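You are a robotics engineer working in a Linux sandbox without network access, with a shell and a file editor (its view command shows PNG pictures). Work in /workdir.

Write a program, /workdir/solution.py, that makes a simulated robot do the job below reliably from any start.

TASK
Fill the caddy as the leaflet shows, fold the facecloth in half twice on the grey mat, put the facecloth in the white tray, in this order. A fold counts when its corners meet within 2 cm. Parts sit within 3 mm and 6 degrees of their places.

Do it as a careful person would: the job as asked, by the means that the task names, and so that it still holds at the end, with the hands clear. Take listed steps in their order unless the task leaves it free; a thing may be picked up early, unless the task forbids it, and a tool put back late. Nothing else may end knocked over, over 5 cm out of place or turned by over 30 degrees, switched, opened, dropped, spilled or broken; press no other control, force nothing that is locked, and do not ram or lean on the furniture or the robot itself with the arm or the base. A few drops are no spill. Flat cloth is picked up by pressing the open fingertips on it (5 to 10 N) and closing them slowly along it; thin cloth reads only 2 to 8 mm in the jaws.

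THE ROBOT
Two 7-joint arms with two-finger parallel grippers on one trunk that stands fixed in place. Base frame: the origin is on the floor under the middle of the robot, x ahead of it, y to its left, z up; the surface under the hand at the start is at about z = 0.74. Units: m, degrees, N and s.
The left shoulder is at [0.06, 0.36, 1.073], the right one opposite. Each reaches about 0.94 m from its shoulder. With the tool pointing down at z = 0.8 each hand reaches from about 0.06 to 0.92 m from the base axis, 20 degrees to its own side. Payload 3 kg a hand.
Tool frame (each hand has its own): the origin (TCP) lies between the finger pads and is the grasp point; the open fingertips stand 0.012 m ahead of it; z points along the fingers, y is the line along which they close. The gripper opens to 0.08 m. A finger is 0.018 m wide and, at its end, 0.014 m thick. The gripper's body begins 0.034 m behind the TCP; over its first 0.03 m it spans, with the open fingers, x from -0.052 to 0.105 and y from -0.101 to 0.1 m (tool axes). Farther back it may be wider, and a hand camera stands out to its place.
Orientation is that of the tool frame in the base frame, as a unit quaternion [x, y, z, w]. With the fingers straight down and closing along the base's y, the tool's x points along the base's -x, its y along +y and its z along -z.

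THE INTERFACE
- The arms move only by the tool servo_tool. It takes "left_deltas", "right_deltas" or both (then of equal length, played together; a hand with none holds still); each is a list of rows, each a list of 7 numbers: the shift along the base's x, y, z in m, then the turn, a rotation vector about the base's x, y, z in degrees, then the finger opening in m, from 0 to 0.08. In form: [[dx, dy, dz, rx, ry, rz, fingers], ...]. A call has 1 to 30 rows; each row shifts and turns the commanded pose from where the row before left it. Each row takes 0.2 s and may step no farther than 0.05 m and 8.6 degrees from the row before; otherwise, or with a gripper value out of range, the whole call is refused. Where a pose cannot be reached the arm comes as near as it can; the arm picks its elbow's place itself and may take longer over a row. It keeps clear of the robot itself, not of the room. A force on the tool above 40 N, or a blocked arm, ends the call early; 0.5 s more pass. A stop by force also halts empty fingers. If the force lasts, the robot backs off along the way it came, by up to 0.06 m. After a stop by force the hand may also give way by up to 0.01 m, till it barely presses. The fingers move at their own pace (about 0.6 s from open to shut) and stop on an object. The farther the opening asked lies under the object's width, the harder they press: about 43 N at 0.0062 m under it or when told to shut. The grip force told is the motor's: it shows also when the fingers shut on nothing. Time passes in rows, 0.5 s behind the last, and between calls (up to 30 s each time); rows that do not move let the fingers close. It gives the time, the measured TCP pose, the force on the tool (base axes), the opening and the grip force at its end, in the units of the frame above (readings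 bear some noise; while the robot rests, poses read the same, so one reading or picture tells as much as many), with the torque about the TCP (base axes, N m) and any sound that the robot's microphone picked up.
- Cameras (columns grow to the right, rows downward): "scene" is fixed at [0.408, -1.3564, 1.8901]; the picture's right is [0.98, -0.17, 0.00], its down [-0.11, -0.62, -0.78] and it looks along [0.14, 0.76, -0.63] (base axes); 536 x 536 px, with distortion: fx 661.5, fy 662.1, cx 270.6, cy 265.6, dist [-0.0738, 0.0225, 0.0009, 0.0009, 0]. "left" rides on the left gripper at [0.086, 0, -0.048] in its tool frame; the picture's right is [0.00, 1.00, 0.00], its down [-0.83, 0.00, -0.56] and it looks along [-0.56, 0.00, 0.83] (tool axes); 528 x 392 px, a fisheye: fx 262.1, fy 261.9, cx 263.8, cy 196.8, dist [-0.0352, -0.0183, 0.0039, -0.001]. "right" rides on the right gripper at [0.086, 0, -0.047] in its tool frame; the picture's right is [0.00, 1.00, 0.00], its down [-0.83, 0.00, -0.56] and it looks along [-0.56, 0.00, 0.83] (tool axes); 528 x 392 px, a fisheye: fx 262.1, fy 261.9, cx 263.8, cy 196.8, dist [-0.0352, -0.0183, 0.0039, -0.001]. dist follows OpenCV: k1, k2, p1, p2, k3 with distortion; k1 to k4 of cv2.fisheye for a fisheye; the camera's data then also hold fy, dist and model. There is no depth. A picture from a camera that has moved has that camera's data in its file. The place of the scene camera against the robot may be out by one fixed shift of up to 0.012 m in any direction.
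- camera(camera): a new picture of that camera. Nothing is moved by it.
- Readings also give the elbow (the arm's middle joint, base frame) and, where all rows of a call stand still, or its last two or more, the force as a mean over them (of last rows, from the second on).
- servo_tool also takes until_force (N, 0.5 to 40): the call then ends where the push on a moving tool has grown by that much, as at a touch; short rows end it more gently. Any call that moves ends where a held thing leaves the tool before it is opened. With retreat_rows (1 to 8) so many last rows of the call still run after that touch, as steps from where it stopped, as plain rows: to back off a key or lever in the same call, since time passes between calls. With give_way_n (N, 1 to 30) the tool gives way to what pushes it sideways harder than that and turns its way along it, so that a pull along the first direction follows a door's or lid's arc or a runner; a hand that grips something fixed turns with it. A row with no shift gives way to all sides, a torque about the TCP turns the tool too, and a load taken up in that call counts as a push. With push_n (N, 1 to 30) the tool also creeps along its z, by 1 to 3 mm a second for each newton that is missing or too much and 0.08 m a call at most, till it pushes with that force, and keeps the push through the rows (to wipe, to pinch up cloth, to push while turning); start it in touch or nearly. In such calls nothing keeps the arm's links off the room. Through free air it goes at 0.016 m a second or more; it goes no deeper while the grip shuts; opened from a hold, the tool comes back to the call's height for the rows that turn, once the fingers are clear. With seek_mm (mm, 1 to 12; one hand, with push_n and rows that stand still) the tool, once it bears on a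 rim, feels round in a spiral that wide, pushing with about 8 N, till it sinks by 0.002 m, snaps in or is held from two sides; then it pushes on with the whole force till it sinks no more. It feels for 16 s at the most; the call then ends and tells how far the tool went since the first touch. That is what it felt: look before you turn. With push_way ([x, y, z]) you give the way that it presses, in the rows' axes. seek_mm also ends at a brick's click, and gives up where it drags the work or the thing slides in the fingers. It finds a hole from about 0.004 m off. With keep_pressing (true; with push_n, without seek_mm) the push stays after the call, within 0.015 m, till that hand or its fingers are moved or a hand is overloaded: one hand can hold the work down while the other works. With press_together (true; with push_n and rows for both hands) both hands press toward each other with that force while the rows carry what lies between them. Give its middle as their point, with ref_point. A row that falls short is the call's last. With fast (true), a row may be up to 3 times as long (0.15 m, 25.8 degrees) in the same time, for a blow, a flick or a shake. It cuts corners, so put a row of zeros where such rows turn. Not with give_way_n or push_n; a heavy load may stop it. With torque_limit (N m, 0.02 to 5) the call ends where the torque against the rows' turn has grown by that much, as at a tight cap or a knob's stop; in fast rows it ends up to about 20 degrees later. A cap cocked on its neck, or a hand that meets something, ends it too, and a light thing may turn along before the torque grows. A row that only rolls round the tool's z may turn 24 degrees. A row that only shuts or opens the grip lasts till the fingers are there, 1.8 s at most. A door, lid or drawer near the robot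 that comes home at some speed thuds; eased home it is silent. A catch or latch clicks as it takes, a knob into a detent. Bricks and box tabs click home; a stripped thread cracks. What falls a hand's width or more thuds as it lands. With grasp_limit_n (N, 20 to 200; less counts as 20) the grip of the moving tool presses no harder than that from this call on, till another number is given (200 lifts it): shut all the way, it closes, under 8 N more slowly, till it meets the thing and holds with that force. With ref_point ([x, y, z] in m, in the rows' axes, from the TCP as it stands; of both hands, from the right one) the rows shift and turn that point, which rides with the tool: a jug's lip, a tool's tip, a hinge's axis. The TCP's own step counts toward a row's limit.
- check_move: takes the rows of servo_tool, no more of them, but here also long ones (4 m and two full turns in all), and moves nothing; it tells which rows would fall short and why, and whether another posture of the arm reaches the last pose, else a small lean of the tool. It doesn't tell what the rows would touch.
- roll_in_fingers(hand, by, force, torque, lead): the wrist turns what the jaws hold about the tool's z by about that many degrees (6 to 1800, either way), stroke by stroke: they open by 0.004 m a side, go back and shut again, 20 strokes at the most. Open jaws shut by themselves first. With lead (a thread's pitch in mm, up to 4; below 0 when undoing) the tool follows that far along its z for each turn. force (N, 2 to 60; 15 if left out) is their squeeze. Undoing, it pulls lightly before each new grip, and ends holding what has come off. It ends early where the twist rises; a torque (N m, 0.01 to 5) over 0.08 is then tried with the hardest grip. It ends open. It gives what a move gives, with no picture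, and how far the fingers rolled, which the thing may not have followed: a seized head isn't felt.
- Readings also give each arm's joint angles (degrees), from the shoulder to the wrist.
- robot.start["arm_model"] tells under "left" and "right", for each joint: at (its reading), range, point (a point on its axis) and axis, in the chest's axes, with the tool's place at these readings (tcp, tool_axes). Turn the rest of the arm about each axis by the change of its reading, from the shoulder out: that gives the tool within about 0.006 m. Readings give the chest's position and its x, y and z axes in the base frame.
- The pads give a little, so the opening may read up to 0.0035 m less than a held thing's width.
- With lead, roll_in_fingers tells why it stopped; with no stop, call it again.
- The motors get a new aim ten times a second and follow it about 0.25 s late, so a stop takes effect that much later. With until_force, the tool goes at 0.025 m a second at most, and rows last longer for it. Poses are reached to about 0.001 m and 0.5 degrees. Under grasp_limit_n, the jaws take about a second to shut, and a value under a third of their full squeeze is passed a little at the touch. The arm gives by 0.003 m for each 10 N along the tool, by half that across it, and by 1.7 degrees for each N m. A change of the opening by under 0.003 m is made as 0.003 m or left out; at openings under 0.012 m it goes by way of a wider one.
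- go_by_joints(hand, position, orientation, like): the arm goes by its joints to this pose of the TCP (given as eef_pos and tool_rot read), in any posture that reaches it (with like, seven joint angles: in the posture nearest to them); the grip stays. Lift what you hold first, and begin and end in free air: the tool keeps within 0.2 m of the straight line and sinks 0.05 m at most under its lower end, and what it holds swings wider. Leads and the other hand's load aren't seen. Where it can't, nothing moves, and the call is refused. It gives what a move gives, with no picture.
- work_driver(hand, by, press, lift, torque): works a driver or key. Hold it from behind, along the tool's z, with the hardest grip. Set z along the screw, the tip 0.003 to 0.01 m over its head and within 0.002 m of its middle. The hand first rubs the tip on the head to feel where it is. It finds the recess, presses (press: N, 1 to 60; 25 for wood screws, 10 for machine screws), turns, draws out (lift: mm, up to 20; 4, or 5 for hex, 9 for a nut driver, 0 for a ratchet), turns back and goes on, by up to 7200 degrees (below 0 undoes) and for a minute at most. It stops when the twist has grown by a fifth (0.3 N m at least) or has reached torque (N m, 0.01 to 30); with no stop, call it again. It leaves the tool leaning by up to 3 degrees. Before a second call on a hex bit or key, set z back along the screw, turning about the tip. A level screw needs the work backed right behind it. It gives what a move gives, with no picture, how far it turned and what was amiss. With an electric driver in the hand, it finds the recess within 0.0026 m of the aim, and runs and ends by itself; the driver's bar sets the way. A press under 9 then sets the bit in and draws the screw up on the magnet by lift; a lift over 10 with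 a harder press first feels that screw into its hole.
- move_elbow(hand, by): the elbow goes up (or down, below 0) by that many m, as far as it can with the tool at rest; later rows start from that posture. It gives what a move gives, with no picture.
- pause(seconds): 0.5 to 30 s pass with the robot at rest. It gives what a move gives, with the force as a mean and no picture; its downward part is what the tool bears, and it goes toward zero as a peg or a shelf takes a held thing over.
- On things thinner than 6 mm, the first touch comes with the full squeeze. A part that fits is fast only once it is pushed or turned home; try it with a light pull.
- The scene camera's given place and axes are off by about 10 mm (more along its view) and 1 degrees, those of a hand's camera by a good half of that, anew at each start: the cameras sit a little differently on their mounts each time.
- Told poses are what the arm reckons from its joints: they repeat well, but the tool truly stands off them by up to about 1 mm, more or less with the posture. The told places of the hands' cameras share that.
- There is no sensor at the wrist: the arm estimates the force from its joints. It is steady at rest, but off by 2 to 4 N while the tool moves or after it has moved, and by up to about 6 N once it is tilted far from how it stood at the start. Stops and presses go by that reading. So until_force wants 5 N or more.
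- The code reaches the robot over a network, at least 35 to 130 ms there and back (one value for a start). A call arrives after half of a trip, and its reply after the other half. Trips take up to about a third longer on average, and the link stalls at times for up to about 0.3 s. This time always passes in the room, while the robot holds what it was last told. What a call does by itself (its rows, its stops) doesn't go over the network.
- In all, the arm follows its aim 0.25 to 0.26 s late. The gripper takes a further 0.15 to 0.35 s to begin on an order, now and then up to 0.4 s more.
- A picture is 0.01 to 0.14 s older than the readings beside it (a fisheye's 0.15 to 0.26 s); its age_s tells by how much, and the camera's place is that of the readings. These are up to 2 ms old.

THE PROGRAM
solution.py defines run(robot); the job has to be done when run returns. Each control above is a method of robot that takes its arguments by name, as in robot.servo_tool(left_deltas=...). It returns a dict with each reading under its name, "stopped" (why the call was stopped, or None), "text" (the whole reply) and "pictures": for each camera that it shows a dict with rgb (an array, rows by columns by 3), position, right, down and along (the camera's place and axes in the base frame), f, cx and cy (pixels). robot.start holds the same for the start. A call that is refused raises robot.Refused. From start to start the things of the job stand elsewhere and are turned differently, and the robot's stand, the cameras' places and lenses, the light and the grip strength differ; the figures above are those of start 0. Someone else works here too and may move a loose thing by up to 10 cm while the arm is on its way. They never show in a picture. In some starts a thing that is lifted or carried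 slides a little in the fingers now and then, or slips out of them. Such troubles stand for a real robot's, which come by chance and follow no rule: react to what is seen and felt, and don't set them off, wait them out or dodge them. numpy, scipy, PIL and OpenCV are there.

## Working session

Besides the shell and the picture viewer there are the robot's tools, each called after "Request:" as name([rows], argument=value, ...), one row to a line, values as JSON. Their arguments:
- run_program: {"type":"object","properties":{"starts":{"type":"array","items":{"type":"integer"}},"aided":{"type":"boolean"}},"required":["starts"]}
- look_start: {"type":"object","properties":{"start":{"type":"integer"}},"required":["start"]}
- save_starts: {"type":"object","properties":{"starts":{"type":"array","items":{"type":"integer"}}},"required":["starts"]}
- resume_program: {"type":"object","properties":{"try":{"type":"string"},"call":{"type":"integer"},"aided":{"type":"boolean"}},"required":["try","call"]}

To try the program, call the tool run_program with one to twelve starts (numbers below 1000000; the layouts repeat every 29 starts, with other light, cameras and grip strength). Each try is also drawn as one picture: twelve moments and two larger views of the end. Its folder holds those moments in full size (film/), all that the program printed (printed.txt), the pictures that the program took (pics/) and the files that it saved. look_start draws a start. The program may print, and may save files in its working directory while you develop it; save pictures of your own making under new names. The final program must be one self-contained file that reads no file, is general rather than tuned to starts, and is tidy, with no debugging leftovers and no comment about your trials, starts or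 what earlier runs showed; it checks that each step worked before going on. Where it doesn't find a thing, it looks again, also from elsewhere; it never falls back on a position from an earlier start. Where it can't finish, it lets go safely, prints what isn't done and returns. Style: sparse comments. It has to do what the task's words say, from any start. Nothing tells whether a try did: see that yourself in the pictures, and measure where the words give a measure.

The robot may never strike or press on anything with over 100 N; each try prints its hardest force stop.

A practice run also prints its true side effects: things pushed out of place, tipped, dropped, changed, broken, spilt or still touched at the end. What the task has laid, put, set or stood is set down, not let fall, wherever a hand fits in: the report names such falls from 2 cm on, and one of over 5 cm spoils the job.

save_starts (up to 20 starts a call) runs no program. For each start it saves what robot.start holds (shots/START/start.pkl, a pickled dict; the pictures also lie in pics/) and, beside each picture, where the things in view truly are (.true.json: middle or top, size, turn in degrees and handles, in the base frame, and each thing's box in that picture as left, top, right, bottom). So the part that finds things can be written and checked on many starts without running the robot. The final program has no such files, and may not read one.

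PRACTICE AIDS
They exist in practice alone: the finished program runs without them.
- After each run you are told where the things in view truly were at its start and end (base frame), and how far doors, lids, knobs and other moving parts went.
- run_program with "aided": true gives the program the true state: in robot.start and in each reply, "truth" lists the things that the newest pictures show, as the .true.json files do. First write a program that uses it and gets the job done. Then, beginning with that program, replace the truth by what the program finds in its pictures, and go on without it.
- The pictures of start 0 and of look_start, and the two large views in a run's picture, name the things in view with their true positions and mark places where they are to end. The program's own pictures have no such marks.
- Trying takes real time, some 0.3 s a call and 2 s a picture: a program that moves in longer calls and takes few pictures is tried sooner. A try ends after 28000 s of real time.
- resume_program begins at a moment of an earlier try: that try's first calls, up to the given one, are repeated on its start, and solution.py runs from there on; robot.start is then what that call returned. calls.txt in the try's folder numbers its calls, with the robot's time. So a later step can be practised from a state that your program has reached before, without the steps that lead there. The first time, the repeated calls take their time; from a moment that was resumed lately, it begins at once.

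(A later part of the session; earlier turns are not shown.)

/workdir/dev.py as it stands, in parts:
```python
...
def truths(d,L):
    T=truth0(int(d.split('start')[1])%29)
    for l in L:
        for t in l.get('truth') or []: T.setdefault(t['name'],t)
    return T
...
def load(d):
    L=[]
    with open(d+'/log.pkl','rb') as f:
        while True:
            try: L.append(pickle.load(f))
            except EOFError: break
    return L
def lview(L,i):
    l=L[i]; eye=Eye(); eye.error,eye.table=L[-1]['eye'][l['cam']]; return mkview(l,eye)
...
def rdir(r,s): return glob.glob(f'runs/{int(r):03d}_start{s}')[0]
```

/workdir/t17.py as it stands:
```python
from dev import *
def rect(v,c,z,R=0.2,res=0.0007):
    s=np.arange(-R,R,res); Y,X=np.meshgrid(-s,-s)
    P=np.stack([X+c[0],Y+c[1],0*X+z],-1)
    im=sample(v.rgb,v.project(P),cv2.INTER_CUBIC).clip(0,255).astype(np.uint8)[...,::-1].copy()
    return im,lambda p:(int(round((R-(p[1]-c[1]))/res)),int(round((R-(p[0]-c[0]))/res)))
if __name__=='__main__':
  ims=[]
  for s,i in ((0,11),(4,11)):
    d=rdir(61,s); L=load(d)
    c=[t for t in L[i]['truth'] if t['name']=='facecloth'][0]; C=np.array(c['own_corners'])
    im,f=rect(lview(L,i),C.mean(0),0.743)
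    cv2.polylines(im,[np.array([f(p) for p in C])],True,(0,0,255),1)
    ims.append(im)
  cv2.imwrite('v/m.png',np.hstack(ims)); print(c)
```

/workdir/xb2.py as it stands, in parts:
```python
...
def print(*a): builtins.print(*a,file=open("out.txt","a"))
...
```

```bash
cd /workdir && cat x6.py | cut -c1-240; sed -n '/def hang2/,/def flip2/p' x4.py | cut -c1-240; sed -n '/def flip7/,/def carry3/p' x8.py | cut -c1-260; sed -n '/def scoop5/,/def probe/p' x8.py | cut -c1-260; ls runs | tr '\n' ' '
```

```text
def hang5(r,w,dx,dy,extra=0.0,k=1.1,L=0.185,tl=15,f=9,zend=0.779):
    m=np.array(r.T['grey mat']['top'][:2]); ce,ex,ey,yaw,half=strip(r); h='right'; d=np.array([0,-1.])
    P={h:ce+ex*dx+ey*dy}
    pinch(r,P,{h:ori(yaw)},w,{h:[0,0]},f=f,z=0.772); r.pic(h,'2pinched')
    if r.move({h:[(at(P[h],0.96),None,0)]},step=0.012): return
    END=m+[-0.03+dx,-0.08]; ss=np.linspace(L+0.02,zend-0.752,10)
    def way(s,e=extra): return at(END-d*((min(s,L-0.025)-ss[-1])*k+e),0.752+s),tilt(ori(0),d,tl*np.clip((L-s)/(L-ss[-1]),0,1)),0
    r.move({h:[way(ss[0])]},step=0.015,rest=4); r.pic(h,'2hang')
    r.move({h:[way(s) for s in ss[1:4]]},step=0.012); r.pic(h,'2mid')
    r.move({h:[way(s) for s in ss[4:]]+[way(ss[-1],0)]},step=0.012,rest=2); r.pic(h,'2down')
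    r.go(h,op=0.04,rest=2); r.go(h,r.cmd[h][0]+at(d*0.02,0.06),step=0.015); top(r,'top2')
def hang2(r,w,dx,dy,pre,f=9):
    m=np.array(r.T['grey mat']['top'][:2]); ce,ex,ey,yaw,half=strip(r); h='right'
    P={h:ce+ex*dx+ey*dy}
    pinch(r,P,{h:ori(yaw)},w,{h:[0,0]},f=f,z=0.770)
    if r.move({h:[(at(P[h],0.93),None,0)]},step=0.012): return
    lay3(r,{h:m+[-0.03+dx,-0.06]},{h:ori(0)},np.array([0,-1.]),0.165-w/2,{h:pre},0.778,tag='2')
def flip2(r,w,dx,ins,past,sweep=0.08,zs=0.778,H=0.10,zend=0.778):
def flip7(r,sc,short,pin,tl=20,zend=0.778,H=0.10,op=0.035,ddx=0.004):
    h='right'
    ce,ex,ey,yaw,half=scoop(r,*sc); G=r.cmd[h][0][:2]; c=corners(r)
    E=G-ey*((G-(c[1]+c[2])/2)@ey-short)+ex*ddx; a=sc[0]
    def way(t): return at(G+(E-G)*(1-np.cos(np.radians(t)))/2,0.758+(zend-0.758)*t/180+H*np.sin(np.radians(t))),tilt(ori(yaw),ey,a-(a+tl)*np.clip((t-10)/130,0,1)),0
    r.move({h:[way(t) for t in (5,15,30,45,60,75,90,105,120,135,150,162,172,180)]},step=0.02,rest=2); r.pic(h,'2down')
    if pin: unscoop(r,-ey,yaw,tl,0,0.757,sc[1]+0.012)
    else: r.go(h,op=op,rest=3); r.go(h,r.cmd[h][0]+at(-ey*0.04,0.04),step=0.012)
    top(r,'top2')
def carry3(r,fy,s,pin,turn=0,k=1.15):
def scoop5(r,E,o,s,D,bmax,out=0.02,press=0.004,yaw=None,tag='3',h='right'):
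    """E on the bottom layer's edge; inner tip D over the mat; outer finger stays on the mat"""
    if yaw is None: yaw=(np.degrees(np.arctan2(o[1],o[0])))%180-90
    w=min(s+out,0.08)
    def way(op,dz):
        g=max(op,0.012); b=min(np.arcsin(min(D/(g+0.014),1)),np.radians(bmax)); sn,cs=np.sin(b),np.cos(b)
        return at(E+o*(-s+g/2*cs+0.012*sn),0.7405+D-g/2*sn+0.012*cs+dz),tilt(ori(yaw),o,np.degrees(b)),op
    r.move({h:[way(w,0.07),way(w,0.025)]}); r.move({h:[way(w,-press)]},step=0.006,rest=2); r.pic(h,tag+'touch')
    r.cmd[h]=way(w,-press)[:2]; ops=list(np.arange(w-0.004,0.013,-0.004))+[0]
    r.move({h:[(None,None,ops[0])]+[(*way(g,-press)[:2],n) for g,n in zip(ops,ops[1:]+[0])]},rest=3); r.go(h,op=0); r.sync(h)
    return yaw
def probe(r,kind,s,D,bmax,**k):
003_start0 004_start0 005_start1 006_start22 007_start22 008_start15 009_start22 010_start22 010_start25 011_start0 011_start2 011_start21 011_start22 011_start25 012_start2 012_start22 012_start25 013_start0 013_start2 013_start20 013_start22 013_start25 013_start7 014_start20 014_start22 014_start5 014_start7 015_start0 015_start1 015_start2 015_start22 015_start25 016_start0 016_start1 016_start2 016_start24 016_start25 017_start0 017_start1 017_start2 017_start24 018_start0 018_start1 018_start2 018_start24 019_start0 019_start1 019_start2 019_start22 019_start24 019_start25 020_start25 021_start25 022_start0 022_start1 022_start2 022_start22 022_start24 022_start25 023_start0 023_start1 023_start2 023_start22 023_start24 023_start25 024_start0 024_start1 024_start2 024_start22 024_start24 024_start25 025_start0 025_start1 025_start2 025_start22 025_start24 025_start25 026_start0 026_start1 026_start2 026_start22 026_start24 026_start25 027_start0 027_start1 027_start24 027_start25 028_start0 028_start1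 028_start22 028_start24 029_start25 030_start0 030_start1 030_start2 030_start22 030_start24 030_start25 031_start0 031_start1 031_start2 031_start22 031_start24 031_start25 032_start24 033_start0 034_start0 035_start0 036_start0 036_start12 036_start16 036_start19 036_start24 036_start25 037_start25 038_start25 039_start25 040_start31 040_start32 040_start34 040_start35 040_start36 040_start37 040_start38 040_start40 040_start45 040_start49 040_start54 040_start56 041_start0 041_start4 042_start1 042_start10 042_start11 042_start2 042_start3 042_start8 043_start13 043_start14 043_start17 043_start18 044_start0 044_start1 044_start10 044_start3 044_start4 044_start8 045_start3 046_start3 047_start3 048_start3 049_start3 050_start3 051_start1 051_start10 051_start20 051_start6 051_start7 051_start9 052_start0 053_start0 054_start24 055_start25 056_start25 057_start0 058_start24 059_start0 060_start24 061_start0 061_start13 061_start4 
```

```bash
cd /workdir && for d in runs/01[3-9]_* runs/02[0-9]_* runs/03[0-2]_*; do f=$d/printed.txt; [ -f $d/out.txt ] && f=$d/out.txt; echo "$d: $(grep -hE 'VAR|top2' $f | cut -c1-150 | head -3 | tr '\n' '|')"; done | cut -c6-330
```

```text
013_start0: VAR (0.045, 0.012, 0.5, (0.048, 0.028), 0.03)|
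013_start2: VAR (0.045, 0.012, 0.5, (0.048, 0.028), 0)|
013_start20: VAR (0.05, 0.01, 0.5, (0.052, 0.03), 0)|
013_start22: VAR (0.06, 0.012, 0.5, (0.06, 0.035), 0)|
013_start25: VAR (0.06, 0.012, 0.5, (0.06, 0.035), 0.04)|
013_start7: VAR (0.05, 0.01, 1, (0.052, 0.03), 0.03)|
014_start20: VAR (0.05, 0.02, 0, 0.08)|## top2 [[773, 79], [775, 50], [794, 36], [785, 72]] top 0.775 open 0.31 | pairs [[12.0, -7.0], [19.0, -14.0]] max 48|
014_start22: VAR (0.05, 0.015, 20, 0.06)|## top2 [[726, -5], [724, -21], [749, -39], [730, -8]] top 0.78 open 0.28 | pairs [[4.0, -3.0], [25.0, -18.0]] max 41|
014_start5: VAR (0.06, 0.025, 10, 0.06)|## top2 [[723, 91], [724, 76], [752, 58], [727, 91]] top 0.777 open 0.3 | pairs [[4.0, 0.0], [28.0, -18.0]] max 44|
014_start7: VAR (0.06, 0.015, 20, 0.07)|## top2 [[731, -122], [730, -140], [751, -157], [737, -125]] top 0.784 open 0.27 | pairs [[6.0, -3.0], [21.0, -17.0]] max 40|
015_start0: VAR ('m', (0.06, -0.03, 0.01, 0.03), 0)|## top2 [[716, -9], [686, -19], [698, -14], [722, -11]] top 0.782 open 0.26 | pairs [[6.0, -2.0], [12.0, 5.0]] max 37|
015_start1: VAR ('e', (0.045, 0.01, 0.02), 0)|## top2 [[725, -194], [722, -175], [734, -180], [723, -214]] top 0.777 open 0.29 | pairs [[-2.0, -20.0], [12.0, -5.0]] max 39|
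015_start2: VAR ('m', (0.05, 0, 0.012, 0.05), 90)|## top2 [[719, 38], [717, 47], [744, 24], [717, 30]] top 0.778 open 0.29 | pairs [[-2.0, -8.0], [27.0, -23.0]] max 35|
015_start22: VAR ('m', (0.06, 0.03, 0.01, 0.03), 0)|## top2 [[758, -43], [748, -32], [770, -55], [739, -38]] top 0.78 open 0.28 | pairs [[-19.0, 5.0], [22.0, -23.0]] max 35|
015_start25: VAR ('e', (0.05, 0.025, 0.02), 90)|## top2 [[723, -267], [729, -239], [734, -243], [721, -283]] top 0.776 open 0.29 | pairs [[-2.0, -16.0], [5.0, -4.0]] max 45|
016_start0: VAR ((0.002, 0.014), (0.05, 0.0, 0.004, 20), ((0.03, -0.012), 0, 0.07, 0.08, 10, 1.0))|## top2 [[635, 38], [734, -188], [706, -208], [719, -178]] top 0.796 open 0.38 | pairs [[84.0, -216.0], [-28.0, -20.0]] max 256|
016_start1: VAR ((0, 0.016), (0.055, 0.02, 0.004, 0), ((0.012, -0.03), 90, 0.07, 0.08, 10, 1.0))|## top2 [[715, -83], [741, -182], [710, -204], [717, -98]] top 0.791 open 0.31 | pairs [[2.0, -15.0], [-31.0, -22.0]] max 121|
016_start2: VAR ((-0.003, 0.019), (0.055, 0.035, 0.01, 20), ((0.022, -0.022), 45, 0.07, 0.08, 10, 1.0))|## top2 [[718, -7], [741, -128], [710, -152], [720, -37]] top 0.785 open 0.3 | pairs [[2.0, -30.0], [-31.0, -24.0]] max 145|
016_start24: VAR ((0.0, 0.016), (0.05, 0.02, 0.01, 20), ((0, 0), 0, 0.07, 0.08))|## top2 [[742, -243], [743, -231], [714, -253], [732, -251]] top 0.78 open 0.3 | pairs [[-10.0, -8.0], [-29.0, -22.0]] max 36|
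016_start25: VAR ((-0.005, 0.021), (0.05, 0.02, 0.01, 0), ((0, 0), 45, 0.08, 0.08))|## top2 [[719, -117], [743, -229], [712, -253], [724, -153]] top 0.792 open 0.27 | pairs [[5.0, -36.0], [-31.0, -24.0]] max 136|
017_start0: VAR ((45, (0.003, 0.003)), (0.055, -0.012, 0.005, 60, 0.03))|## top2 [[697, -150], [680, -156], [646, -158], [693, -157]] top 0.78 open 0.28 | pairs [[-4.0, -7.0], [-34.0, -2.0]] max 52|
017_start1: VAR ((60, (0.0, 0.003)), (0.055, 0.015, 0.003, 60, 0.03))|## top2 [[702, -155], [694, -148], [665, -168], [697, -155]] top 0.777 open 0.29 | pairs [[-5.0, 0.0], [-29.0, -20.0]] max 39|
017_start2: VAR ((60, (0.003, 0.005)), (0.055, 0, 0.005, 60, 0.03))|## top2 [[655, -91], [639, -92], [621, -116], [673, -94]] top 0.783 open 0.29 | pairs [[18.0, -3.0], [-18.0, -24.0]] max 56|
017_start24: VAR ((45, (0.003, 0.005)), (0.055, 0, 0.005, 45, 0.03))|## top2 [[695, -191], [675, -193], [653, -212], [685, -199]] top 0.778 open 0.29 | pairs [[-10.0, -8.0], [-22.0, -19.0]] max 47|
018_start0: VAR ('left', 0.055, 0, 0.012, 5)|## top2 [[731, -24], [725, 37], [757, 16], [733, 3]] top 0.784 open 0.3 | pairs [[2.0, 27.0], [32.0, -21.0]] max 61|
018_start1: VAR ('left', 0.06, 0.015, 0.015, 3)|## top2 [[729, -18], [717, 56], [743, 42], [724, 26]] top 0.79 open 0.29 | pairs [[-5.0, 44.0], [26.0, -14.0]] max 75|
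018_start2: VAR ('right', 0.06, 0.015, 0.015, 3)|## top2 [[741, -111], [741, -16], [755, -32], [763, -73]] top 0.793 open 0.31 | pairs [[22.0, 38.0], [14.0, -16.0]] max 95|
018_start24: VAR ('right', 0.055, 0, 0.012, 5)|## top2 [[723, -237], [718, -172], [732, -182], [735, -206]] top 0.788 open 0.31 | pairs [[12.0, 31.0], [14.0, -10.0]] max 65|
019_start0: VAR (0, 60) flip2 (0.05, 0.01, 0.01, 0)|## top2 [[656, -133], [778, -202], [791, -206], [685, -63]] top 0.807 open 0.25 | pairs [[29.0, 70.0], [13.0, -4.0]] max 178|
019_start1: VAR (-45, 60) flip2 (0.05, 0.03, 0.01, 0)|## top2 [[620, -155], [765, -249], [779, -251], [711, -223]] top 0.806 open 0.25 | pairs [[91.0, -68.0], [14.0, -2.0]] max 186|
019_start2: VAR (60, 60) hang2 (0.055, 0, 0.005, 60)|## top2 [[647, 94], [625, 62], [681, 65], [668, 84]] top 0.806 open 0.19 | pairs [[21.0, -10.0], [56.0, 3.0]] max 56|
019_start22: VAR (45, 45) hang2 (0.055, 0.025, 0.005, 85)|## top2 [[773, 7], [740, -7], [765, -20], [774, -20]] top 0.79 open 0.29 | pairs [[1.0, -27.0], [25.0, -13.0]] max 36|
019_start24: VAR (80, 80) hang2 (0.055, 0, 0.005, 85)|## top2 [[746, 77], [712, -203], [761, -221], [761, 69]] top 0.776 open 0.34 | pairs [[15.0, -8.0], [49.0, -18.0]] max 298|
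019_start25: VAR (0, 0) flip2 (0.055, -0.01, 0.012, 0)|## top2 [[696, -179], [720, -300], [731, -303], [722, -196]] top 0.795 open 0.25 | pairs [[26.0, -17.0], [11.0, -3.0]] max 129|
020_start25: 
021_start25: 
022_start0: VAR (0, 0.032, 0.007, 0.015)|## top2 [[776, -17], [721, -193], [736, -197], [716, -198]] top 0.783 open 0.38 | pairs [[-60.0, -181.0], [15.0, -4.0]] max 191|## top2b [[736, -7], [752, -193], [768, -192], [750, -200]] top 0.778 open 0.36 | pairs [[14.0, -193.0], [16.0, 1.0]] max 194|
022_start1: VAR (0, 0.038, 0.007, 0.02)|## top2 [[777, -14], [721, -194], [735, -196], [716, -196]] top 0.782 open 0.37 | pairs [[-61.0, -182.0], [14.0, -2.0]] max 192|## top2b [[718, -2], [755, -190], [769, -187], [753, -194]] top 0.78 open 0.36 | pairs [[35.0, -192.0], [14.0, 3.0]] max 195|
022_start2: VAR (0, 0.045, 0.007, 0.015, 0, 0.792, 0.06)|## top2 [[780, 16], [723, -133], [737, -136], [717, -154]] top 0.787 open 0.37 | pairs [[-63.0, -170.0], [14.0, -3.0]] max 181|## top2b [[682, 16], [766, -128], [778, -121], [777, -148]] top 0.782 open 0.35 | pairs [[95.0, -164.0], [12.0, 7.0]] max 190|
022_start22: VAR (0, 0.045, -0.004, 0.015, 10)|## top2 [[721, 95], [723, -207], [731, -210], [725, 91]] top 0.76 open 0.54 | pairs [[4.0, -4.0], [8.0, -3.0]] max 305|## top2b [[721, 95], [723, -207], [731, -210], [725, 91]] top 0.76 open 0.54 | pairs [[4.0, -4.0], [8.0, -3.0]] max 305|
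022_start24: VAR (0, 0.034, -0.002, 0.02, 12)|## top2 [[779, -60], [730, -242], [738, -240], [721, -249]] top 0.783 open 0.36 | pairs [[-58.0, -189.0], [8.0, 2.0]] max 198|## top2b [[762, -158], [740, -299], [749, -314], [728, -315]] top 0.802 open 0.28 | pairs [[-34.0, -157.0], [9.0, -15.0]] max 161|
022_start25: VAR (1, 0.045, 0.009, 0.015)|## top2 [[721, -264], [720, -251], [733, -253], [721, -279]] top 0.779 open 0.28 | pairs [[0.0, -15.0], [13.0, -2.0]] max 29|
023_start0: VAR (0.044, 0.012, 0.015, 0.784, 1)|## top2 [[732, -169], [725, -188], [733, -194], [736, -201]] top 0.785 open 0.29 | pairs [[4.0, -32.0], [8.0, -6.0]] max 32|
023_start1: VAR (0.044, 0.012, 0.015, 0.784, 1)|## top2 [[736, -112], [720, -191], [734, -194], [739, -109]] top 0.796 open 0.28 | pairs [[3.0, 3.0], [14.0, -3.0]] max 85|
023_start2: VAR (0.044, 0.012, 0.015, 0.784, 1)|## top2 [[731, -133], [721, -141], [734, -144], [733, -155]] top 0.782 open 0.29 | pairs [[2.0, -22.0], [13.0, -3.0]] max 22|
023_start22: VAR (0.04, 0.013, 0.02, 0.784, 1)|## top2 [[766, -6], [728, -188], [737, -191], [728, -89]] top 0.796 open 0.37 | pairs [[-38.0, -83.0], [9.0, -3.0]] max 187|
023_start24: VAR (0.04, 0.013, 0.02, 0.784, 1)|## top2 [[780, -36], [729, -239], [738, -242], [732, -176]] top 0.794 open 0.38 | pairs [[-48.0, -140.0], [9.0, -3.0]] max 210|
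023_start25: VAR (0.044, 0.012, 0.015, 0.779, 0)|## top2 [[737, -166], [722, -241], [735, -244], [744, -166]] top 0.793 open 0.28 | pairs [[7.0, 0.0], [13.0, -3.0]] max 79|
024_start0: VAR (0.06, -0.03, 0.003)|## top2 [[678, 16], [711, -3], [730, -22], [683, 18]] top 0.781 open 0.29 | pairs [[5.0, 2.0], [19.0, -19.0]] max 64|
024_start1: VAR (0.06, -0.045, 0.003)|## top2 [[677, 16], [681, -10], [692, -13], [690, 12]] top 0.779 open 0.29 | pairs [[13.0, -4.0], [11.0, -3.0]] max 33|
024_start2: VAR (0.05, -0.04, 0.003)|## top2 [[689, 61], [701, 45], [717, 31], [701, 61]] top 0.78 open 0.28 | pairs [[12.0, 0.0], [16.0, -14.0]] max 41|
024_start22: VAR (0.07, -0.04, 0.003)|## top2 [[650, 22], [658, -14], [671, -16], [667, 19]] top 0.784 open 0.29 | pairs [[17.0, -3.0], [13.0, -2.0]] max 43|
024_start24: VAR (0.06, -0.03, 0.01, 0.03)|## top2 [[691, -47], [712, -45], [728, -58], [700, -57]] top 0.782 open 0.29 | pairs [[9.0, -10.0], [16.0, -13.0]] max 39|
024_start25: VAR (0.06, -0.055, 0.003, 0.02)|## top2 [[664, -27], [678, -37], [690, -53], [677, -23]] top 0.775 open 0.3 | pairs [[13.0, 4.0], [12.0, -16.0]] max 37|
025_start0: VAR (0.06, -0.045, 0.017)|## top2 [[687, 9], [678, 10], [671, 7], [711, -11]] top 0.786 open 0.27 | pairs [[24.0, -20.0], [-7.0, -3.0]] max 44|
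025_start1: VAR (0.06, -0.045, 0.017)|## top2 [[640, 28], [688, 14], [675, -4], [659, 14]] top 0.779 open 0.29 | pairs [[19.0, -14.0], [-13.0, -18.0]] max 50|
025_start2: VAR (0.06, -0.045, 0.017)|## top2 [[672, 60], [675, 69], [682, 26], [688, 37]] top 0.786 open 0.27 | pairs [[16.0, -23.0], [7.0, -43.0]] max 44|
025_start22: VAR (0.06, -0.053, 0.017)|## top2 [[695, 10], [664, 25], [670, -19], [703, -15]] top 0.779 open 0.28 | pairs [[8.0, -25.0], [6.0, -44.0]] max 56|
025_start24: VAR (0.06, -0.053, 0.017)|## top2 [[648, -35], [639, -45], [666, -34], [660, -40]] top 0.795 open 0.26 | pairs [[12.0, -5.0], [27.0, 11.0]] max 29|
025_start25: VAR (0.06, -0.053, 0.017)|## top2 [[668, -30], [661, -34], [683, -79], [681, -48]] top 0.796 open 0.28 | pairs [[13.0, -18.0], [22.0, -45.0]] max 51|
026_start0: VAR ((0.08, 0.003, 0.006), (0.08, 0, 0.006))|## top2 [[720, -1], [727, -12], [742, -39], [718, -1]] top 0.784 open 0.28 | pairs [[-2.0, 0.0], [15.0, -27.0]] max 45|
026_start1: VAR ((0.08, 0.003, 0.009), (0.08, 0, 0.01))|## top2 [[731, -11], [743, -16], [739, -31], [735, -22]] top 0.783 open 0.27 | pairs [[4.0, -11.0], [-4.0, -15.0]] max 22|
026_start2: VAR ((0.08, 0.003, 0.012), (0.07, 0, 0.008))|## top2 [[731, 43], [722, 7], [735, 13], [727, 32]] top 0.783 open 0.26 | pairs [[-4.0, -11.0], [13.0, 6.0]] max 37|
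026_start22: VAR ((0.08, 0.006, 0.012), (0.08, -0.012, 0.008))|## top2 [[730, -9], [678, -53], [709, -41], [735, -25]] top 0.789 open 0.24 | pairs [[5.0, -16.0], [31.0, 12.0]] max 68|
026_start24: VAR ((0.07, 0.003, 0.01), (0.07, -0.012, 0.008))|## top2 [[715, -47], [724, -68], [741, -82], [719, -66]] top 0.782 open 0.28 | pairs [[4.0, -19.0], [17.0, -14.0]] max 44|
026_start25: VAR ((0.08, 0.003, 0.01, 35, 0.785), (0.08, 0, 0.006, 35, 0.79))|## top2 [[729, -62], [730, -76], [749, -83], [727, -62]] top 0.786 open 0.25 | pairs [[-2.0, 0.0], [19.0, -7.0]] max 30|
027_start0: VAR ((0.055, 0.003, 0.006), (0.06, -0.045, 0.012))|## top2 [[694, -24], [690, -6], [743, -43], [711, -36]] top 0.777 open 0.32 | pairs [[17.0, -12.0], [53.0, -37.0]] max 65|
027_start1: VAR ((0.08, 0.005, 0.008), (0.07, -0.045, 0.012))|## top2 [[650, -2], [678, 23], [685, -10], [716, -37]] top 0.782 open 0.31 | pairs [[66.0, -35.0], [7.0, -33.0]] max 75|
027_start24: VAR ((0.055, 0.002, 0.005), (0.06, 0, 0.01))|## top2 [[696, -90], [699, -73], [726, -121], [697, -98]] top 0.781 open 0.29 | pairs [[1.0, -8.0], [27.0, -48.0]] max 55|
027_start25: VAR ((0.08, 0.006, 0.009), (0.07, -0.045, 0.004))|## top2 [[644, -51], [703, -63], [725, -117], [699, -89]] top 0.778 open 0.33 | pairs [[55.0, -38.0], [22.0, -54.0]] max 104|
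028_start0: VAR (0.05, 0, 70)|## top2 [[778, -71], [719, -225], [733, -228], [704, -198]] top 0.794 open 0.34 | pairs [[-74.0, -127.0], [14.0, -3.0]] max 165|
028_start1: VAR (0.05, 0.025, 70)|## top2 [[778, -15], [722, -227], [733, -230], [703, -252]] top 0.783 open 0.39 | pairs [[-75.0, -237.0], [11.0, -3.0]] max 249|
028_start22: VAR (0.04, 0.035, 45)|## top2 [[706, -276], [706, -228], [719, -233], [692, -290]] top 0.786 open 0.29 | pairs [[-14.0, -14.0], [13.0, -5.0]] max 64|
028_start24: VAR (0.05, 0, 30)|## top2 [[767, -117], [721, -275], [734, -279], [701, -261]] top 0.793 open 0.33 | pairs [[-66.0, -144.0], [13.0, -4.0]] max 165|
029_start25: VAR (7, 0.038, 0.004)|VAR (10, 0.038, 0.003)|VAR (5, 0.042, 0.006)|
030_start0: VAR ((7, 0.038, 0.004, 0.01),)|## top2 [[716, -225], [718, -222], [732, -226], [723, -241]] top 0.79 open 0.28 | pairs [[7.0, -16.0], [14.0, -4.0]] max 20|
030_start1: VAR ((7, 0.03, 0.004, 0.01),)|## top2 [[720, 73], [718, -228], [730, -232], [726, 68]] top 0.76 open 0.55 | pairs [[6.0, -5.0], [12.0, -4.0]] max 305|
030_start2: VAR ((7, 0.024, 0.004, 0.01),)|## top2 [[719, 129], [719, -170], [733, -174], [729, 125]] top 0.759 open 0.55 | pairs [[10.0, -4.0], [14.0, -4.0]] max 303|
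030_start22: VAR ((9, 0.03, 0.005, 0.0, 0.006, 0),)|## top2 [[719, 74], [722, -226], [732, -230], [725, 69]] top 0.766 open 0.53 | pairs [[6.0, -5.0], [10.0, -4.0]] max 304|
030_start24: VAR ((7, 0.03, 0.004, 0.022),)|## top2 [[722, -264], [723, -269], [734, -273], [725, -283]] top 0.779 open 0.28 | pairs [[3.0, -19.0], [11.0, -4.0]] max 19|
030_start25: VAR ((9, 0.038, 0.004, 0.0, 0.006, 0),)|## top2 [[721, -276], [721, -271], [732, -274], [724, -294]] top 0.778 open 0.29 | pairs [[3.0, -18.0], [11.0, -3.0]] max 23|
031_start0: VAR ((8, 0.04, 0.004, 0.01), 0.028)|## top2 [[712, -224], [724, -208], [734, -212], [697, -265]] top 0.778 open 0.29 | pairs [[-15.0, -41.0], [10.0, -4.0]] max 65|## top2p [[724, -213], [726, -204], [734, -211], [698, -264]] top 0.778 open 0.3 | pairs [[-26.0, -51.0], [8.0, -7.0]] max 66|
031_start1: VAR ((8, 0.04, 0.004, 0.01), 0.036)|## top2 [[721, 82], [719, -218], [732, -222], [726, 79]] top 0.76 open 0.55 | pairs [[5.0, -3.0], [13.0, -4.0]] max 304|## top2p [[721, 82], [719, -218], [732, -222], [726, 79]] top 0.759 open 0.55 | pairs [[5.0, -3.0], [13.0, -4.0]] max 304|
031_start2: VAR ((8, 0.04, 0.004, 0.035), 0.028)|## top2 [[718, 133], [717, -169], [731, -172], [726, 129]] top 0.76 open 0.55 | pairs [[8.0, -4.0], [14.0, -3.0]] max 305|## top2p [[718, 133], [718, -168], [732, -171], [726, 129]] top 0.76 open 0.55 | pairs [[8.0, -4.0], [14.0, -3.0]] max 304|
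031_start22: VAR ((8, 0.04, 0.004, 0.035), 0.036)|## top2 [[729, 77], [721, -218], [732, -222], [728, 71]] top 0.76 open 0.53 | pairs [[-1.0, -6.0], [11.0, -4.0]] max 299|## top2p [[729, 77], [721, -218], [732, -222], [728, 71]] top 0.76 open 0.53 | pairs [[-1.0, -6.0], [11.0, -4.0]] max 299|
031_start24: VAR ((8, 0.04, 0.004, 0.02), 0.044)|## top2 [[729, -244], [723, -259], [734, -263], [733, -260]] top 0.777 open 0.3 | pairs [[4.0, -16.0], [11.0, -4.0]] max 20|## top2p [[732, -242], [723, -259], [734, -263], [734, -259]] top 0.776 open 0.29 | pairs [[2.0, -17.0], [11.0, -4.0]] max 21|
031_start25: VAR ((8, 0.04, 0.004, -0.01), 0.028)|## top2 [[718, -256], [722, -262], [729, -265], [717, -295]] top 0.783 open 0.29 | pairs [[-1.0, -39.0], [7.0, -3.0]] max 39|## top2p [[719, -256], [722, -261], [729, -264], [717, -295]] top 0.781 open 0.29 | pairs [[-2.0, -39.0], [7.0, -3.0]] max 39|
032_start24: VAR ('corner', 0.055, 13, 0.75)|VAR3 trayyaw 0|
```

```bash
cd /workdir && for d in runs/05[2-9]_* runs/060_*; do f=$d/printed.txt; [ -f $d/out.txt ] && f=$d/out.txt; echo "== $d"; grep -hE 'VAR|rel|##' $f | cut -c1-170 | head -14; done; sed -n '/^def omega/,$p' x10.py | cut -c1-240
```

```text
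== runs/052_start0
## start [[716, -225], [718, -222], [732, -226], [723, -241]] top 0.79 open 0.28 | pairs [[7.0, -16.0], [14.0, -4.0]] max 20
VAR 0.05 0.02 15 0.014 0.006 0.0 1.1 0.004
## pinched [[717, -224], [719, -221], [733, -225], [723, -241]] top 0.79 open 0.25 | pairs [[6.0, -17.0], [14.0, -4.0]] max 20
## down [[803, -466], [804, -444], [812, -463], [794, -484]] top 0.794 open 0.25 | pairs [[-9.0, -18.0], [8.0, -19.0]] max 41
## top3 [[804, -466], [804, -444], [812, -463], [795, -484]] top 0.784 open 0.27 | pairs [[-9.0, -18.0], [8.0, -19.0]] max 41
== runs/053_start0
== runs/054_start24
== runs/055_start25
## top1 [[719, 44], [720, -257], [731, -260], [725, 40]] top 0.76 open 0.54 | pairs [[6.0, -4.0], [11.0, -3.0]] max 304
## top2 [[730, -248], [724, -249], [735, -252], [736, -266]] top 0.778 open 0.29 | pairs [[6.0, -18.0], [11.0, -3.0]] max 21
== runs/056_start25
## top1 [[719, 44], [720, -257], [731, -260], [725, 40]] top 0.76 open 0.54 | pairs [[6.0, -4.0], [11.0, -3.0]] max 304
## top2 [[681, -264], [677, -263], [684, -269], [683, -282]] top 0.778 open 0.28 | pairs [[2.0, -18.0], [7.0, -6.0]] max 20
== runs/057_start0
== runs/058_start24
== runs/059_start0
== runs/060_start24
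def omega(r,P,yaw,w,f,n=10,h='right'):
    r.move({h:[(at(P,0.83),ori(yaw),w),(at(P,0.795),None,None)]},quiet=True); r.move({h:[(at(P,0.776),None,None)]},step=0.008,quiet=True)
    r.move({h:[(None,None,w)]*6},push_n=f,push_way=[0,0,-1],quiet=True); z0=r.cmd[h][0][2]
    r.move({h:[(None,None,max(0,w*(1-i/n))) for i in range(1,n+1)]+[(None,None,0)]*3},push_n=f,push_way=[0,0,-1],quiet=True)
    r.go(h,op=0,rest=2,quiet=True); return z0,r.cmd[h][0][2],r.st[h+'_opening']
def unomega(r,w,f,h='right'):
    r.move({h:[(None,None,0)]*4},push_n=f,push_way=[0,0,-1],quiet=True)
    r.move({h:[(None,None,o) for o in np.linspace(0.025,w,9)]+[(None,None,w)]*3},push_n=f,push_way=[0,0,-1],quiet=True)
    r.go(h,at(r.cmd[h][0],0.83),step=0.015,quiet=True)
def trial(r,w,f,dx,dy,yaw,extra=0.004):
    c=corners(r); P=c[1]+[-0.064+dx,0.072+dy]
    z0,z1,op=omega(r,P,yaw,w,f); unomega(r,min(w+extra,0.08),f); r.pic('right','t')
    print('TRIAL',(w,f,dx,dy,yaw),round(z0,4),round(z1,4),'op',op,rel(r))
def pairs(r):
    c=corners(r); return f"L{np.round((c[3]-c[0])*1000).astype(int).tolist()} R{np.round((c[2]-c[1])*1000).astype(int).tolist()} c0 {np.round(c[0]*1000).astype(int).tolist()} c1 {np.round(c[1]*1000).astype(int).tolist()} z{[round(p[2]*1000)
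def shove(r,by,z=0.0075,dx=-0.035,op=0.03):
    h='right'; c=corners(r); P=np.array([c[0][0]+dx,c[0][1]-0.004+0.0025+0.009])
    r.move({h:[(at(P+[0,0.012],0.80),ori(-90),op)]},quiet=True); r.move({h:[(at(P+[0,0.012],0.7525+z),None,None)]},step=0.012,rest=1,quiet=True)
    r.move({h:[(at(P-[0,by],0.7525+z),None,None)]},step=0.004,rest=2,quiet=True); r.pic(h,'shoved'); a=pairs(r)
    r.move({h:[(at(P-[0,by-0.006],0.7525+z),None,None),(at(P-[0,by-0.006],0.80),None,None)]},step=0.012,rest=2,quiet=True); r.pic(h,'after')
    print('SHOVE',by,z,dx,op,a,'->',pairs(r))
def shovex(r,to,z=0.0065,dy=0.035,op=0.03):
    h='right'; c=corners(r); P=np.array([c[1][0]+0.0025+0.009+to,c[1][1]+dy]); S=np.array([c[2][0]+0.02,P[1]])
    r.move({h:[(at(S,0.80),ori(0),op)]},quiet=True); r.move({h:[(at(S,0.7525+z),None,None)]},step=0.012,rest=1,quiet=True)
    r.move({h:[(at(P,0.7525+z),None,None)]},step=0.004,rest=2,quiet=True); r.pic(h,'shoved'); a=pairs(r)
    r.move({h:[(at(P+[0.006,0],0.7525+z),None,None),(at(P+[0.006,0],0.80),None,None)]},step=0.012,rest=2,quiet=True); r.pic(h,'after')
    print('SHOVEX',to,z,dy,op,a,'->',pairs(r),r.T['facecloth']['top_z'])
def iron2(r,dy,x0,v,f,op=0):
    h='right'; c=corners(r); P=c[1]+[x0,dy]
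    r.move({h:[(at(P,0.79),ori(0),op)]},step=0.03,quiet=True); r.move({h:[(at(P,0.766),None,None)]},step=0.008,rest=1,quiet=True)
    r.move({h:[(None,None,None)]*6},push_n=f,push_way=[0,0,-1],quiet=True); z=r.cmd[h][0][2]
    r.move({h:[(r.cmd[h][0]+at(v,0),None,None)]},step=0.004,rest=1,push_n=f,push_way=[0,0,-1],quiet=True); r.pic(h,'ironed'); a=pairs(r)
    r.go(h,at(P+v,0.80),step=0.012,rest=2,quiet=True); r.pic(h,'after'); print('IRON',dy,x0,v,f,round(z,4),a,'->',pairs(r),r.T['facecloth']['top_z'])
def trial2(r,w,f,dx,dy,yaw,extra=0.004,fr=10,n=10):
    c=corners(r); P=c[1]+[-0.064+dx,0.072+dy]; h='right'; b=c-c[1]
    z0,z1,op=omega(r,P,yaw,w,f,n); r.go(h,at(P,0.87),step=0.012,rest=3,quiet=True); op2=r.st['right_opening']; r.pic(h,'hang')
    r.move({h:[(at(P,0.85),None,None),(at(P,z1+0.010),None,None)]},step=0.01,rest=2,quiet=True); r.pic(h,'down'); a=rel(r).split(' max')[0]
    unomega(r,min(w+extra,0.08),fr); r.pic('right','t'); c=corners(r)
    print('TRIAL',(w,f,dx,dy,yaw),round(z0,4),round(z1,4),'op',op,op2,'down',a,'end',rel(r).split(' c1')[0],'delta',np.round((c-c[1]-b)*1000).astype(int)[[0,2,3]].tolist())
def cframe(r):
    return corners(r)[1].copy()
def trial3(r,w,f,px,py,yaw,d,L,extra=0.004,fr=10,k=1.1):
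    c=corners(r); P=c[1]+[px,py]; h='right'; b=c-c[1]; d=unit(d)
    z0,z1,op=omega(r,P,yaw,w,f); ze=z1+0.010
    r.move({h:[(at(P-d*L*0.6,ze+L),None,None),(at(P-d*L*k,ze+L+0.04),None,None)]},step=0.012,rest=3,quiet=True); op2=r.st['right_opening']; r.pic(h,'hang')
    r.move({h:[(at(P-d*L*k,ze+L),None,None),(at(P,ze),None,None)]},step=0.01,rest=2,quiet=True); r.pic(h,'down'); a=rel(r).split(' max')[0]
    unomega(r,min(w+extra,0.08),fr); r.pic('right','t'); c2=corners(r)
    print('TRIAL',(w,f,px,py,yaw,np.round(d,1).tolist(),L),'op',op,op2,'down',a,'end',rel(r).split(' c1')[0],'delta',np.round((c2-c2[1]-b)*1000).astype(int)[[0,2,3]].tolist(),'moved',np.round((c2[1]-c[1])*1000))
    return max(np.linalg.norm(a-b) for a in c2 for b in c2)<0.032
```

```bash
cd /workdir && for d in runs/05[3-9]_* runs/060_*; do echo "== $d"; cat $d/printed.txt $d/out.txt 2>/dev/null | grep -hE 'TRIAL|SHOVE|IRON' | cut -c1-200 | head -8; done; cat runs/057_start0/printed.txt | head -5 | cut -c1-200
```

```text
== runs/053_start0
TRIAL (0.07, 10, 0, 0, 0) 0.767 0.7676 op 0.0155 [[0, 3], [14, -5], [4, -16]] max 19 c1 [720, -224] top 0.789
TRIAL (0.07, 10, -0.03, 0, 0) 0.7668 0.7676 op 0.0155 [[-2, 1], [14, -4], [3, -16]] max 18 c1 [721, -223] top 0.777
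TRIAL (0.07, 16, 0, 0, 0) 0.7649 0.7667 op 0.0169 [[-3, 2], [13, -5], [2, -17]] max 20 c1 [721, -223] top 0.78
TRIAL (0.07, 10, 0, 0.025, -90) 0.7663 0.7658 op 0.0148 [[2, 6], [13, -6], [1, -17]] max 23 c1 [719, -224] top 0.777
TRIAL (0.07, 10, 0, 0, -90) 0.767 0.766 op 0.013 [[2, 7], [16, -5], [7, -15]] max 23 c1 [719, -226] top 0.782
TRIAL (0.055, 10, -0.03, 0, 0) 0.7661 0.7674 op 0.0112 [[-1, 6], [16, -4], [8, -14]] max 22 c1 [722, -224] top 0.781
TRIAL (0.07, 6, 0, 0, 0) 0.7681 0.7686 op 0.0148 [[-1, 7], [15, -4], [7, -14]] max 22 c1 [723, -223] top 0.784
TRIAL (0.07, 10, -0.045, 0, 0) 0.768 0.7672 op 0.0166 [[2, 7], [16, -5], [7, -13]] max 21 c1 [722, -224] top 0.778
== runs/054_start24
TRIAL (0.07, 10, -0.015, 0.015, -45) 0.7666 0.7652 op 0.0094 [[-1, 6], [11, -4], [0, -13]] max 19 c1 [720, -270] top 0.775
TRIAL (0.07, 10, -0.015, 0.015, 45) 0.7652 0.765 op 0.012 [[-3, 7], [10, -3], [-4, -12]] max 19 c1 [723, -271] top 0.776
TRIAL (0.07, 10, -0.045, 0, 0) 0.7658 0.7671 op 0.0151 [[-3, 10], [9, -2], [-5, -11]] max 21 c1 [726, -267] top 0.772
TRIAL (0.07, 6, 0, 0, 0) 0.7686 0.7671 op 0.0164 [[-3, 11], [9, -3], [-5, -11]] max 22 c1 [728, -265] top 0.775
TRIAL (0.055, 10, -0.03, 0, 0) 0.7657 0.7659 op 0.0135 [[-6, 12], [9, -2], [-5, -10]] max 22 c1 [731, -263] top 0.775
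TRIAL (0.07, 10, 0, 0, -90) 0.7656 0.77 op 0.0169 [[6, 15], [10, -2], [1, -10]] max 25 c1 [729, -263] top 0.772
TRIAL (0.07, 10, 0, 0.025, -90) 0.7655 0.7656 op 0.0159 [[8, 15], [9, -3], [-2, -10]] max 27 c1 [728, -265] top 0.773
TRIAL (0.07, 16, 0, 0, 0) 0.764 0.7635 op 0.0187 [[5, 15], [8, -3], [-2, -10]] max 26 c1 [730, -264] top 0.776
== runs/055_start25
SHOVE 0.006 0.0075 -0.035 0.03 L[6, -8] R[11, -3] c0 [719, 44] c1 [720, -257] z[743, 744, 749, 748] -> L[6, -5] R[11, -3] c0 [719, 44] c1 [720, -257] z[743, 744, 749, 749]
SHOVE 0.012 0.0075 -0.035 0.03 L[4, -12] R[11, -3] c0 [720, 42] c1 [720, -257] z[743, 744, 749, 746] -> L[4, -6] R[11, -3] c0 [720, 44] c1 [720, -257] z[743, 744, 749, 748]
SHOVE 0.018 0.0075 -0.035 0.03 L[1, -14] R[11, -3] c0 [722, 36] c1 [720, -257] z[743, 744, 749, 746] -> L[4, -6] R[11, -3] c0 [721, 42] c1 [720, -257] z[743, 744, 749, 747]
== runs/056_start25
SHOVEX 0.0 0.0065 0.035 0.03 L[6, -5] R[4, -3] c0 [720, 44] c1 [715, -257] z[743, 745, 749, 749] -> L[6, -5] R[10, -3] c0 [720, 44] c1 [720, -257] z[743, 744, 749, 749] 0.76
SHOVEX -0.006 0.0065 0.035 0.03 L[6, -5] R[1, -3] c0 [721, 43] c1 [712, -257] z[743, 743, 748, 749] -> L[6, -5] R[10, -3] c0 [721, 43] c1 [718, -257] z[743, 744, 748, 749] 0.759
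SHOVEX -0.012 0.0065 0.035 0.03 L[7, -5] R[4, -3] c0 [722, 41] c1 [702, -257] z[743, 744, 748, 749] -> L[6, -5] R[10, -3] c0 [722, 41] c1 [710, -258] z[743, 744, 748, 749] 0.759
IRON 0.025 -0.122 [-0.015, 0] 5 0.7593 L[6, -6] R[8, -6] c0 [724, 37] c1 [698, -262] z[743, 744, 749, 749] -> L[6, -6] R[8, -6] c0 [724, 37] c1 [698, -262] z[743, 744, 749, 749] 0.759
IRON 0.025 -0.122 [-0.025, 0] 5 0.7595 L[5, -6] R[6, -7] c0 [726, 24] c1 [674, -270] z[743, 743, 749, 749] -> L[5, -6] R[6, -7] c0 [726, 24] c1 [674, -271] z[743, 743, 749, 749] 0.759
== runs/057_start0
TRIAL (0.07, 18, 0, 0, 0) 0.765 0.7667 op 0.0162 0.0155 down [[-1, -46], [14, -30], [3, -36]] end [[8, -62], [20, -45], [10, -76]] max 77 delta [[10, -59], [6, -41], [5, -57]]
TRIAL (0.08, 18, 0, 0, 0) 0.7623 0.7631 op 0.0112 0.0112 down [[3, -13], [13, -18], [2, -28]] end [[2, -13], [13, -18], [2, -28]] max 28 delta [[-6, 49], [-7, 27], [-8, 48]]
TRIAL (0.07, 18, -0.025, 0, 0) 0.764 0.7666 op 0.0173 0.0173 down [[8, -69], [4, -11], [-12, -23]] end [[12, -85], [3, -31], [-13, -44]] max 86 delta [[10, -72], [-10, -13], [-15, -16]]
TRIAL (0.07, 25, 0, 0, 0) 0.7616 0.7614 op 0.0 0.0 down [[10, -73], [3, -52], [-13, -69]] end [[13, -75], [1, -28], [-13, -43]] max 76 delta [[1, 10], [-2, 3], [0, 1]]
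TRIAL (0.06, 18, 0, 0, 0) 0.7626 0.7645 op 0.0 0.0 down [[12, -45], [3, -23], [-12, -42]] end [[17, -47], [1, -6], [-13, -25]] max 50 delta [[4, 28], [0, 22], [0, 18]]
TRIAL (0.07, 18, 0, 0, -90) 0.7622 0.7609 op 0.0104 0.0101 down [[42, -43], [20, -8], [0, -26]] end [[42, -46], [19, -7], [-1, -24]] max 62 delta [[25, 1], [18, -1], [12, 1]]
== runs/058_start24
TRIAL (0.08, 18, 0, 0, 0) 0.7636 0.7648 op 0.019 0.0174 down [[-2, -28], [10, -14], [2, -26]] end [[8, -51], [15, -42], [7, -67]] max 67 delta [[9, -56], [4, -38], [5, -53]]
TRIAL (0.07, 25, 0, 0, 0) 0.7606 0.7618 op 0.013 0.0096 down [[11, -1], [14, -18], [6, -24]] end [[13, -1], [15, -17], [7, -24]] max 25 delta [[5, 50], [0, 25], [0, 43]]
TRIAL (0.07, 18, -0.025, 0, 0) 0.7632 0.7655 op 0.0169 0.0161 down [[10, -61], [6, -26], [-1, -40]] end [[13, -72], [4, -27], [-2, -41]] max 73 delta [[0, -71], [-11, -10], [-9, -17]]
TRIAL (0.07, 18, 0, 0, 0) 0.7639 0.7565 op 0.0 0.0 down [[17, -54], [5, -38], [1, -53]] end [[19, -52], [4, -24], [1, -39]] max 55 delta [[6, 20], [0, 3], [3, 2]]
TRIAL (0.06, 18, 0, 0, 0) 0.7612 0.7601 op 0.0 0.0 down [[18, -28], [4, -24], [4, -55]] end [[20, -30], [4, -10], [5, -35]] max 36 delta [[1, 22], [0, 14], [4, 4]]
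TRIAL (0.07, 18, 0, 0, -90) 0.7609 0.7624 op 0.0112 0.0107 down [[24, -33], [12, -18], [3, -40]] end [[25, -36], [10, -9], [3, -32]] max 44 delta [[5, -6], [6, 1], [-2, 3]]
== runs/059_start0
TRIAL (0.07, 12, -0.022, 0.056, 0, [1.0, 0.0], 0.12) op 0.0166 0.0162 down [[4, -3], [19, 1], [13, -16]] end [[4, -3], [18, -3], [9, -19]] max 21 delta [[6, 0], [4, 1], [4, 0]] moved [-1.  0.]
TRIAL (0.07, 12, -0.022, 0.056, 0, [1.0, 0.0], 0.12) op 0.0169 0.0166 down [[1, -1], [17, 0], [11, -17]] end [[2, 0], [17, -1], [7, -18]] max 20 delta [[-2, 3], [-1, 2], [-2, 1]] moved [ 6. -2.]
TRIAL (0.07, 12, -0.056, 0.025, -90, [0.0, -1.0], 0.12) op 0.0148 0.0148 down [[-8, -22], [14, -19], [-1, -37]] end [[-4, -23], [17, -20], [4, -37]] max 37 delta [[-6, -23], [0, -19], [-3, -19]] moved
== runs/060_start24
TRIAL (0.07, 12, -0.064, 0.066, 0, [0.0, 1.0], 0.07) op 0.0153 0.0148 down [[-6, 7], [8, -4], [-4, -13]] end [[-5, 6], [8, -5], [-3, -14]] max 20 delta [[-4, 1], [-3, -1], [-5, 0]] moved [ 6. -7.]
TRIAL (0.07, 12, -0.064, 0.066, 0, [0.0, 1.0], 0.07) op 0.0229 0.0221 down [[-27, -4], [10, -2], [-2, -13]] end [[-9, 14], [9, -2], [-3, -11]] max 26 delta [[-4, 8], [1, 3], [0, 3]] moved [ 3. -7.]
TRIAL (0.07, 12, -0.11, 0.066, 0, [-0.9, 0.4], 0.12) op 0.0226 0.0218 down [[-6, 7], [6, -5], [-10, -14]] end [[-7, 5], [5, -4], [-8, -13]] max 18 delta [[2, -9], [-4, -2], [-5, -2]] moved [5. 0.]
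TRIAL (0.07, 12, -0.11, 0.066, 0, [-0.9, 0.4], 0.12) op 0.0211 0.0205 down [[-5, -1], [3, -14], [-14, -22]] end [[-5, 0], [4, -14], [-10, -18]] max 21 delta [[2, -5], [-1, -10], [-2, -5]] moved [-2.  
```

```bash
cd /workdir && tail -22 runs/061_start13/out.txt | cut -c1-200 | grep -v File; cat > t18.py <<'E'
from t17 import *
d=rdir(61,13); L=load(d); T=truths(d,L)
c=[t for t in L[11]['truth'] if t['name']=='facecloth'][0]; C=np.array(c['own_corners'])
ims=[]
for i in (11,4):
    im,f=rect(lview(L,i),C.mean(0)+(0,-0.08,0),0.743,R=0.24,res=0.001)
    cv2.polylines(im,[np.array([f(p) for p in C])],True,(0,0,255),1); ims.append(im)
cv2.imwrite('v/m.png',np.hstack(ims)); print(T['tray'],T['grey mat'])
E
python3 t18.py; tail -3 runs/061_start13/calls.txt | cut -c1-300
```

```text
61.9   pic 13 call 30 first_fold 
61.9 near [[ 566.    36. ]
 [ 582.  -279.3]
 [ 861.5 -256.5]
 [ 846.8   44.8]] [280.6 308.7] 3.033
64.1 Traceback (most recent call last):
    try: _run(_Spy(robot))
         ~~~~^^^^^^^^^^^^^
    p=f.outline(0,bench.mat.p); truth_cloth('flat'); f.first_fold(p)
                                                     ~~~~~~~~~~~~^^^
    self.pinch({hand: at(p, 0.766) for hand, p in places.items()}, 0.055, 9)
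    ~~~~~~~~~~^^^^^^^^^^^^^^^^^^^^^^^^^^^^^^^^^^^^^^^^^^^^^^^^^^^^^^^^^^^^^^
    arms.travel({hand: [(p, None, width)] for hand, p in places.items()}, step=0.01)
    ~~~~~~~~~~~^^^^^^^^^^^^^^^^^^^^^^^^^^^^^^^^^^^^^^^^^^^^^^^^^^^^^^^^^^^^^^^^^^^^^
    raise Trouble(why)
<run_path>.Trouble: the arm fell short

{'name': 'tray', 'top': [0.712, -0.355, 0.744], 'size': [0.194, 0.194], 'yaw': -100.0} {'name': 'grey mat', 'top': [0.695, -0.06, 0.74], 'size': [0.36, 0.34], 'yaw': -90.0}
30 62.1 s camera
31 63.1 s servo_tool
32 64.1 s servo_tool
```

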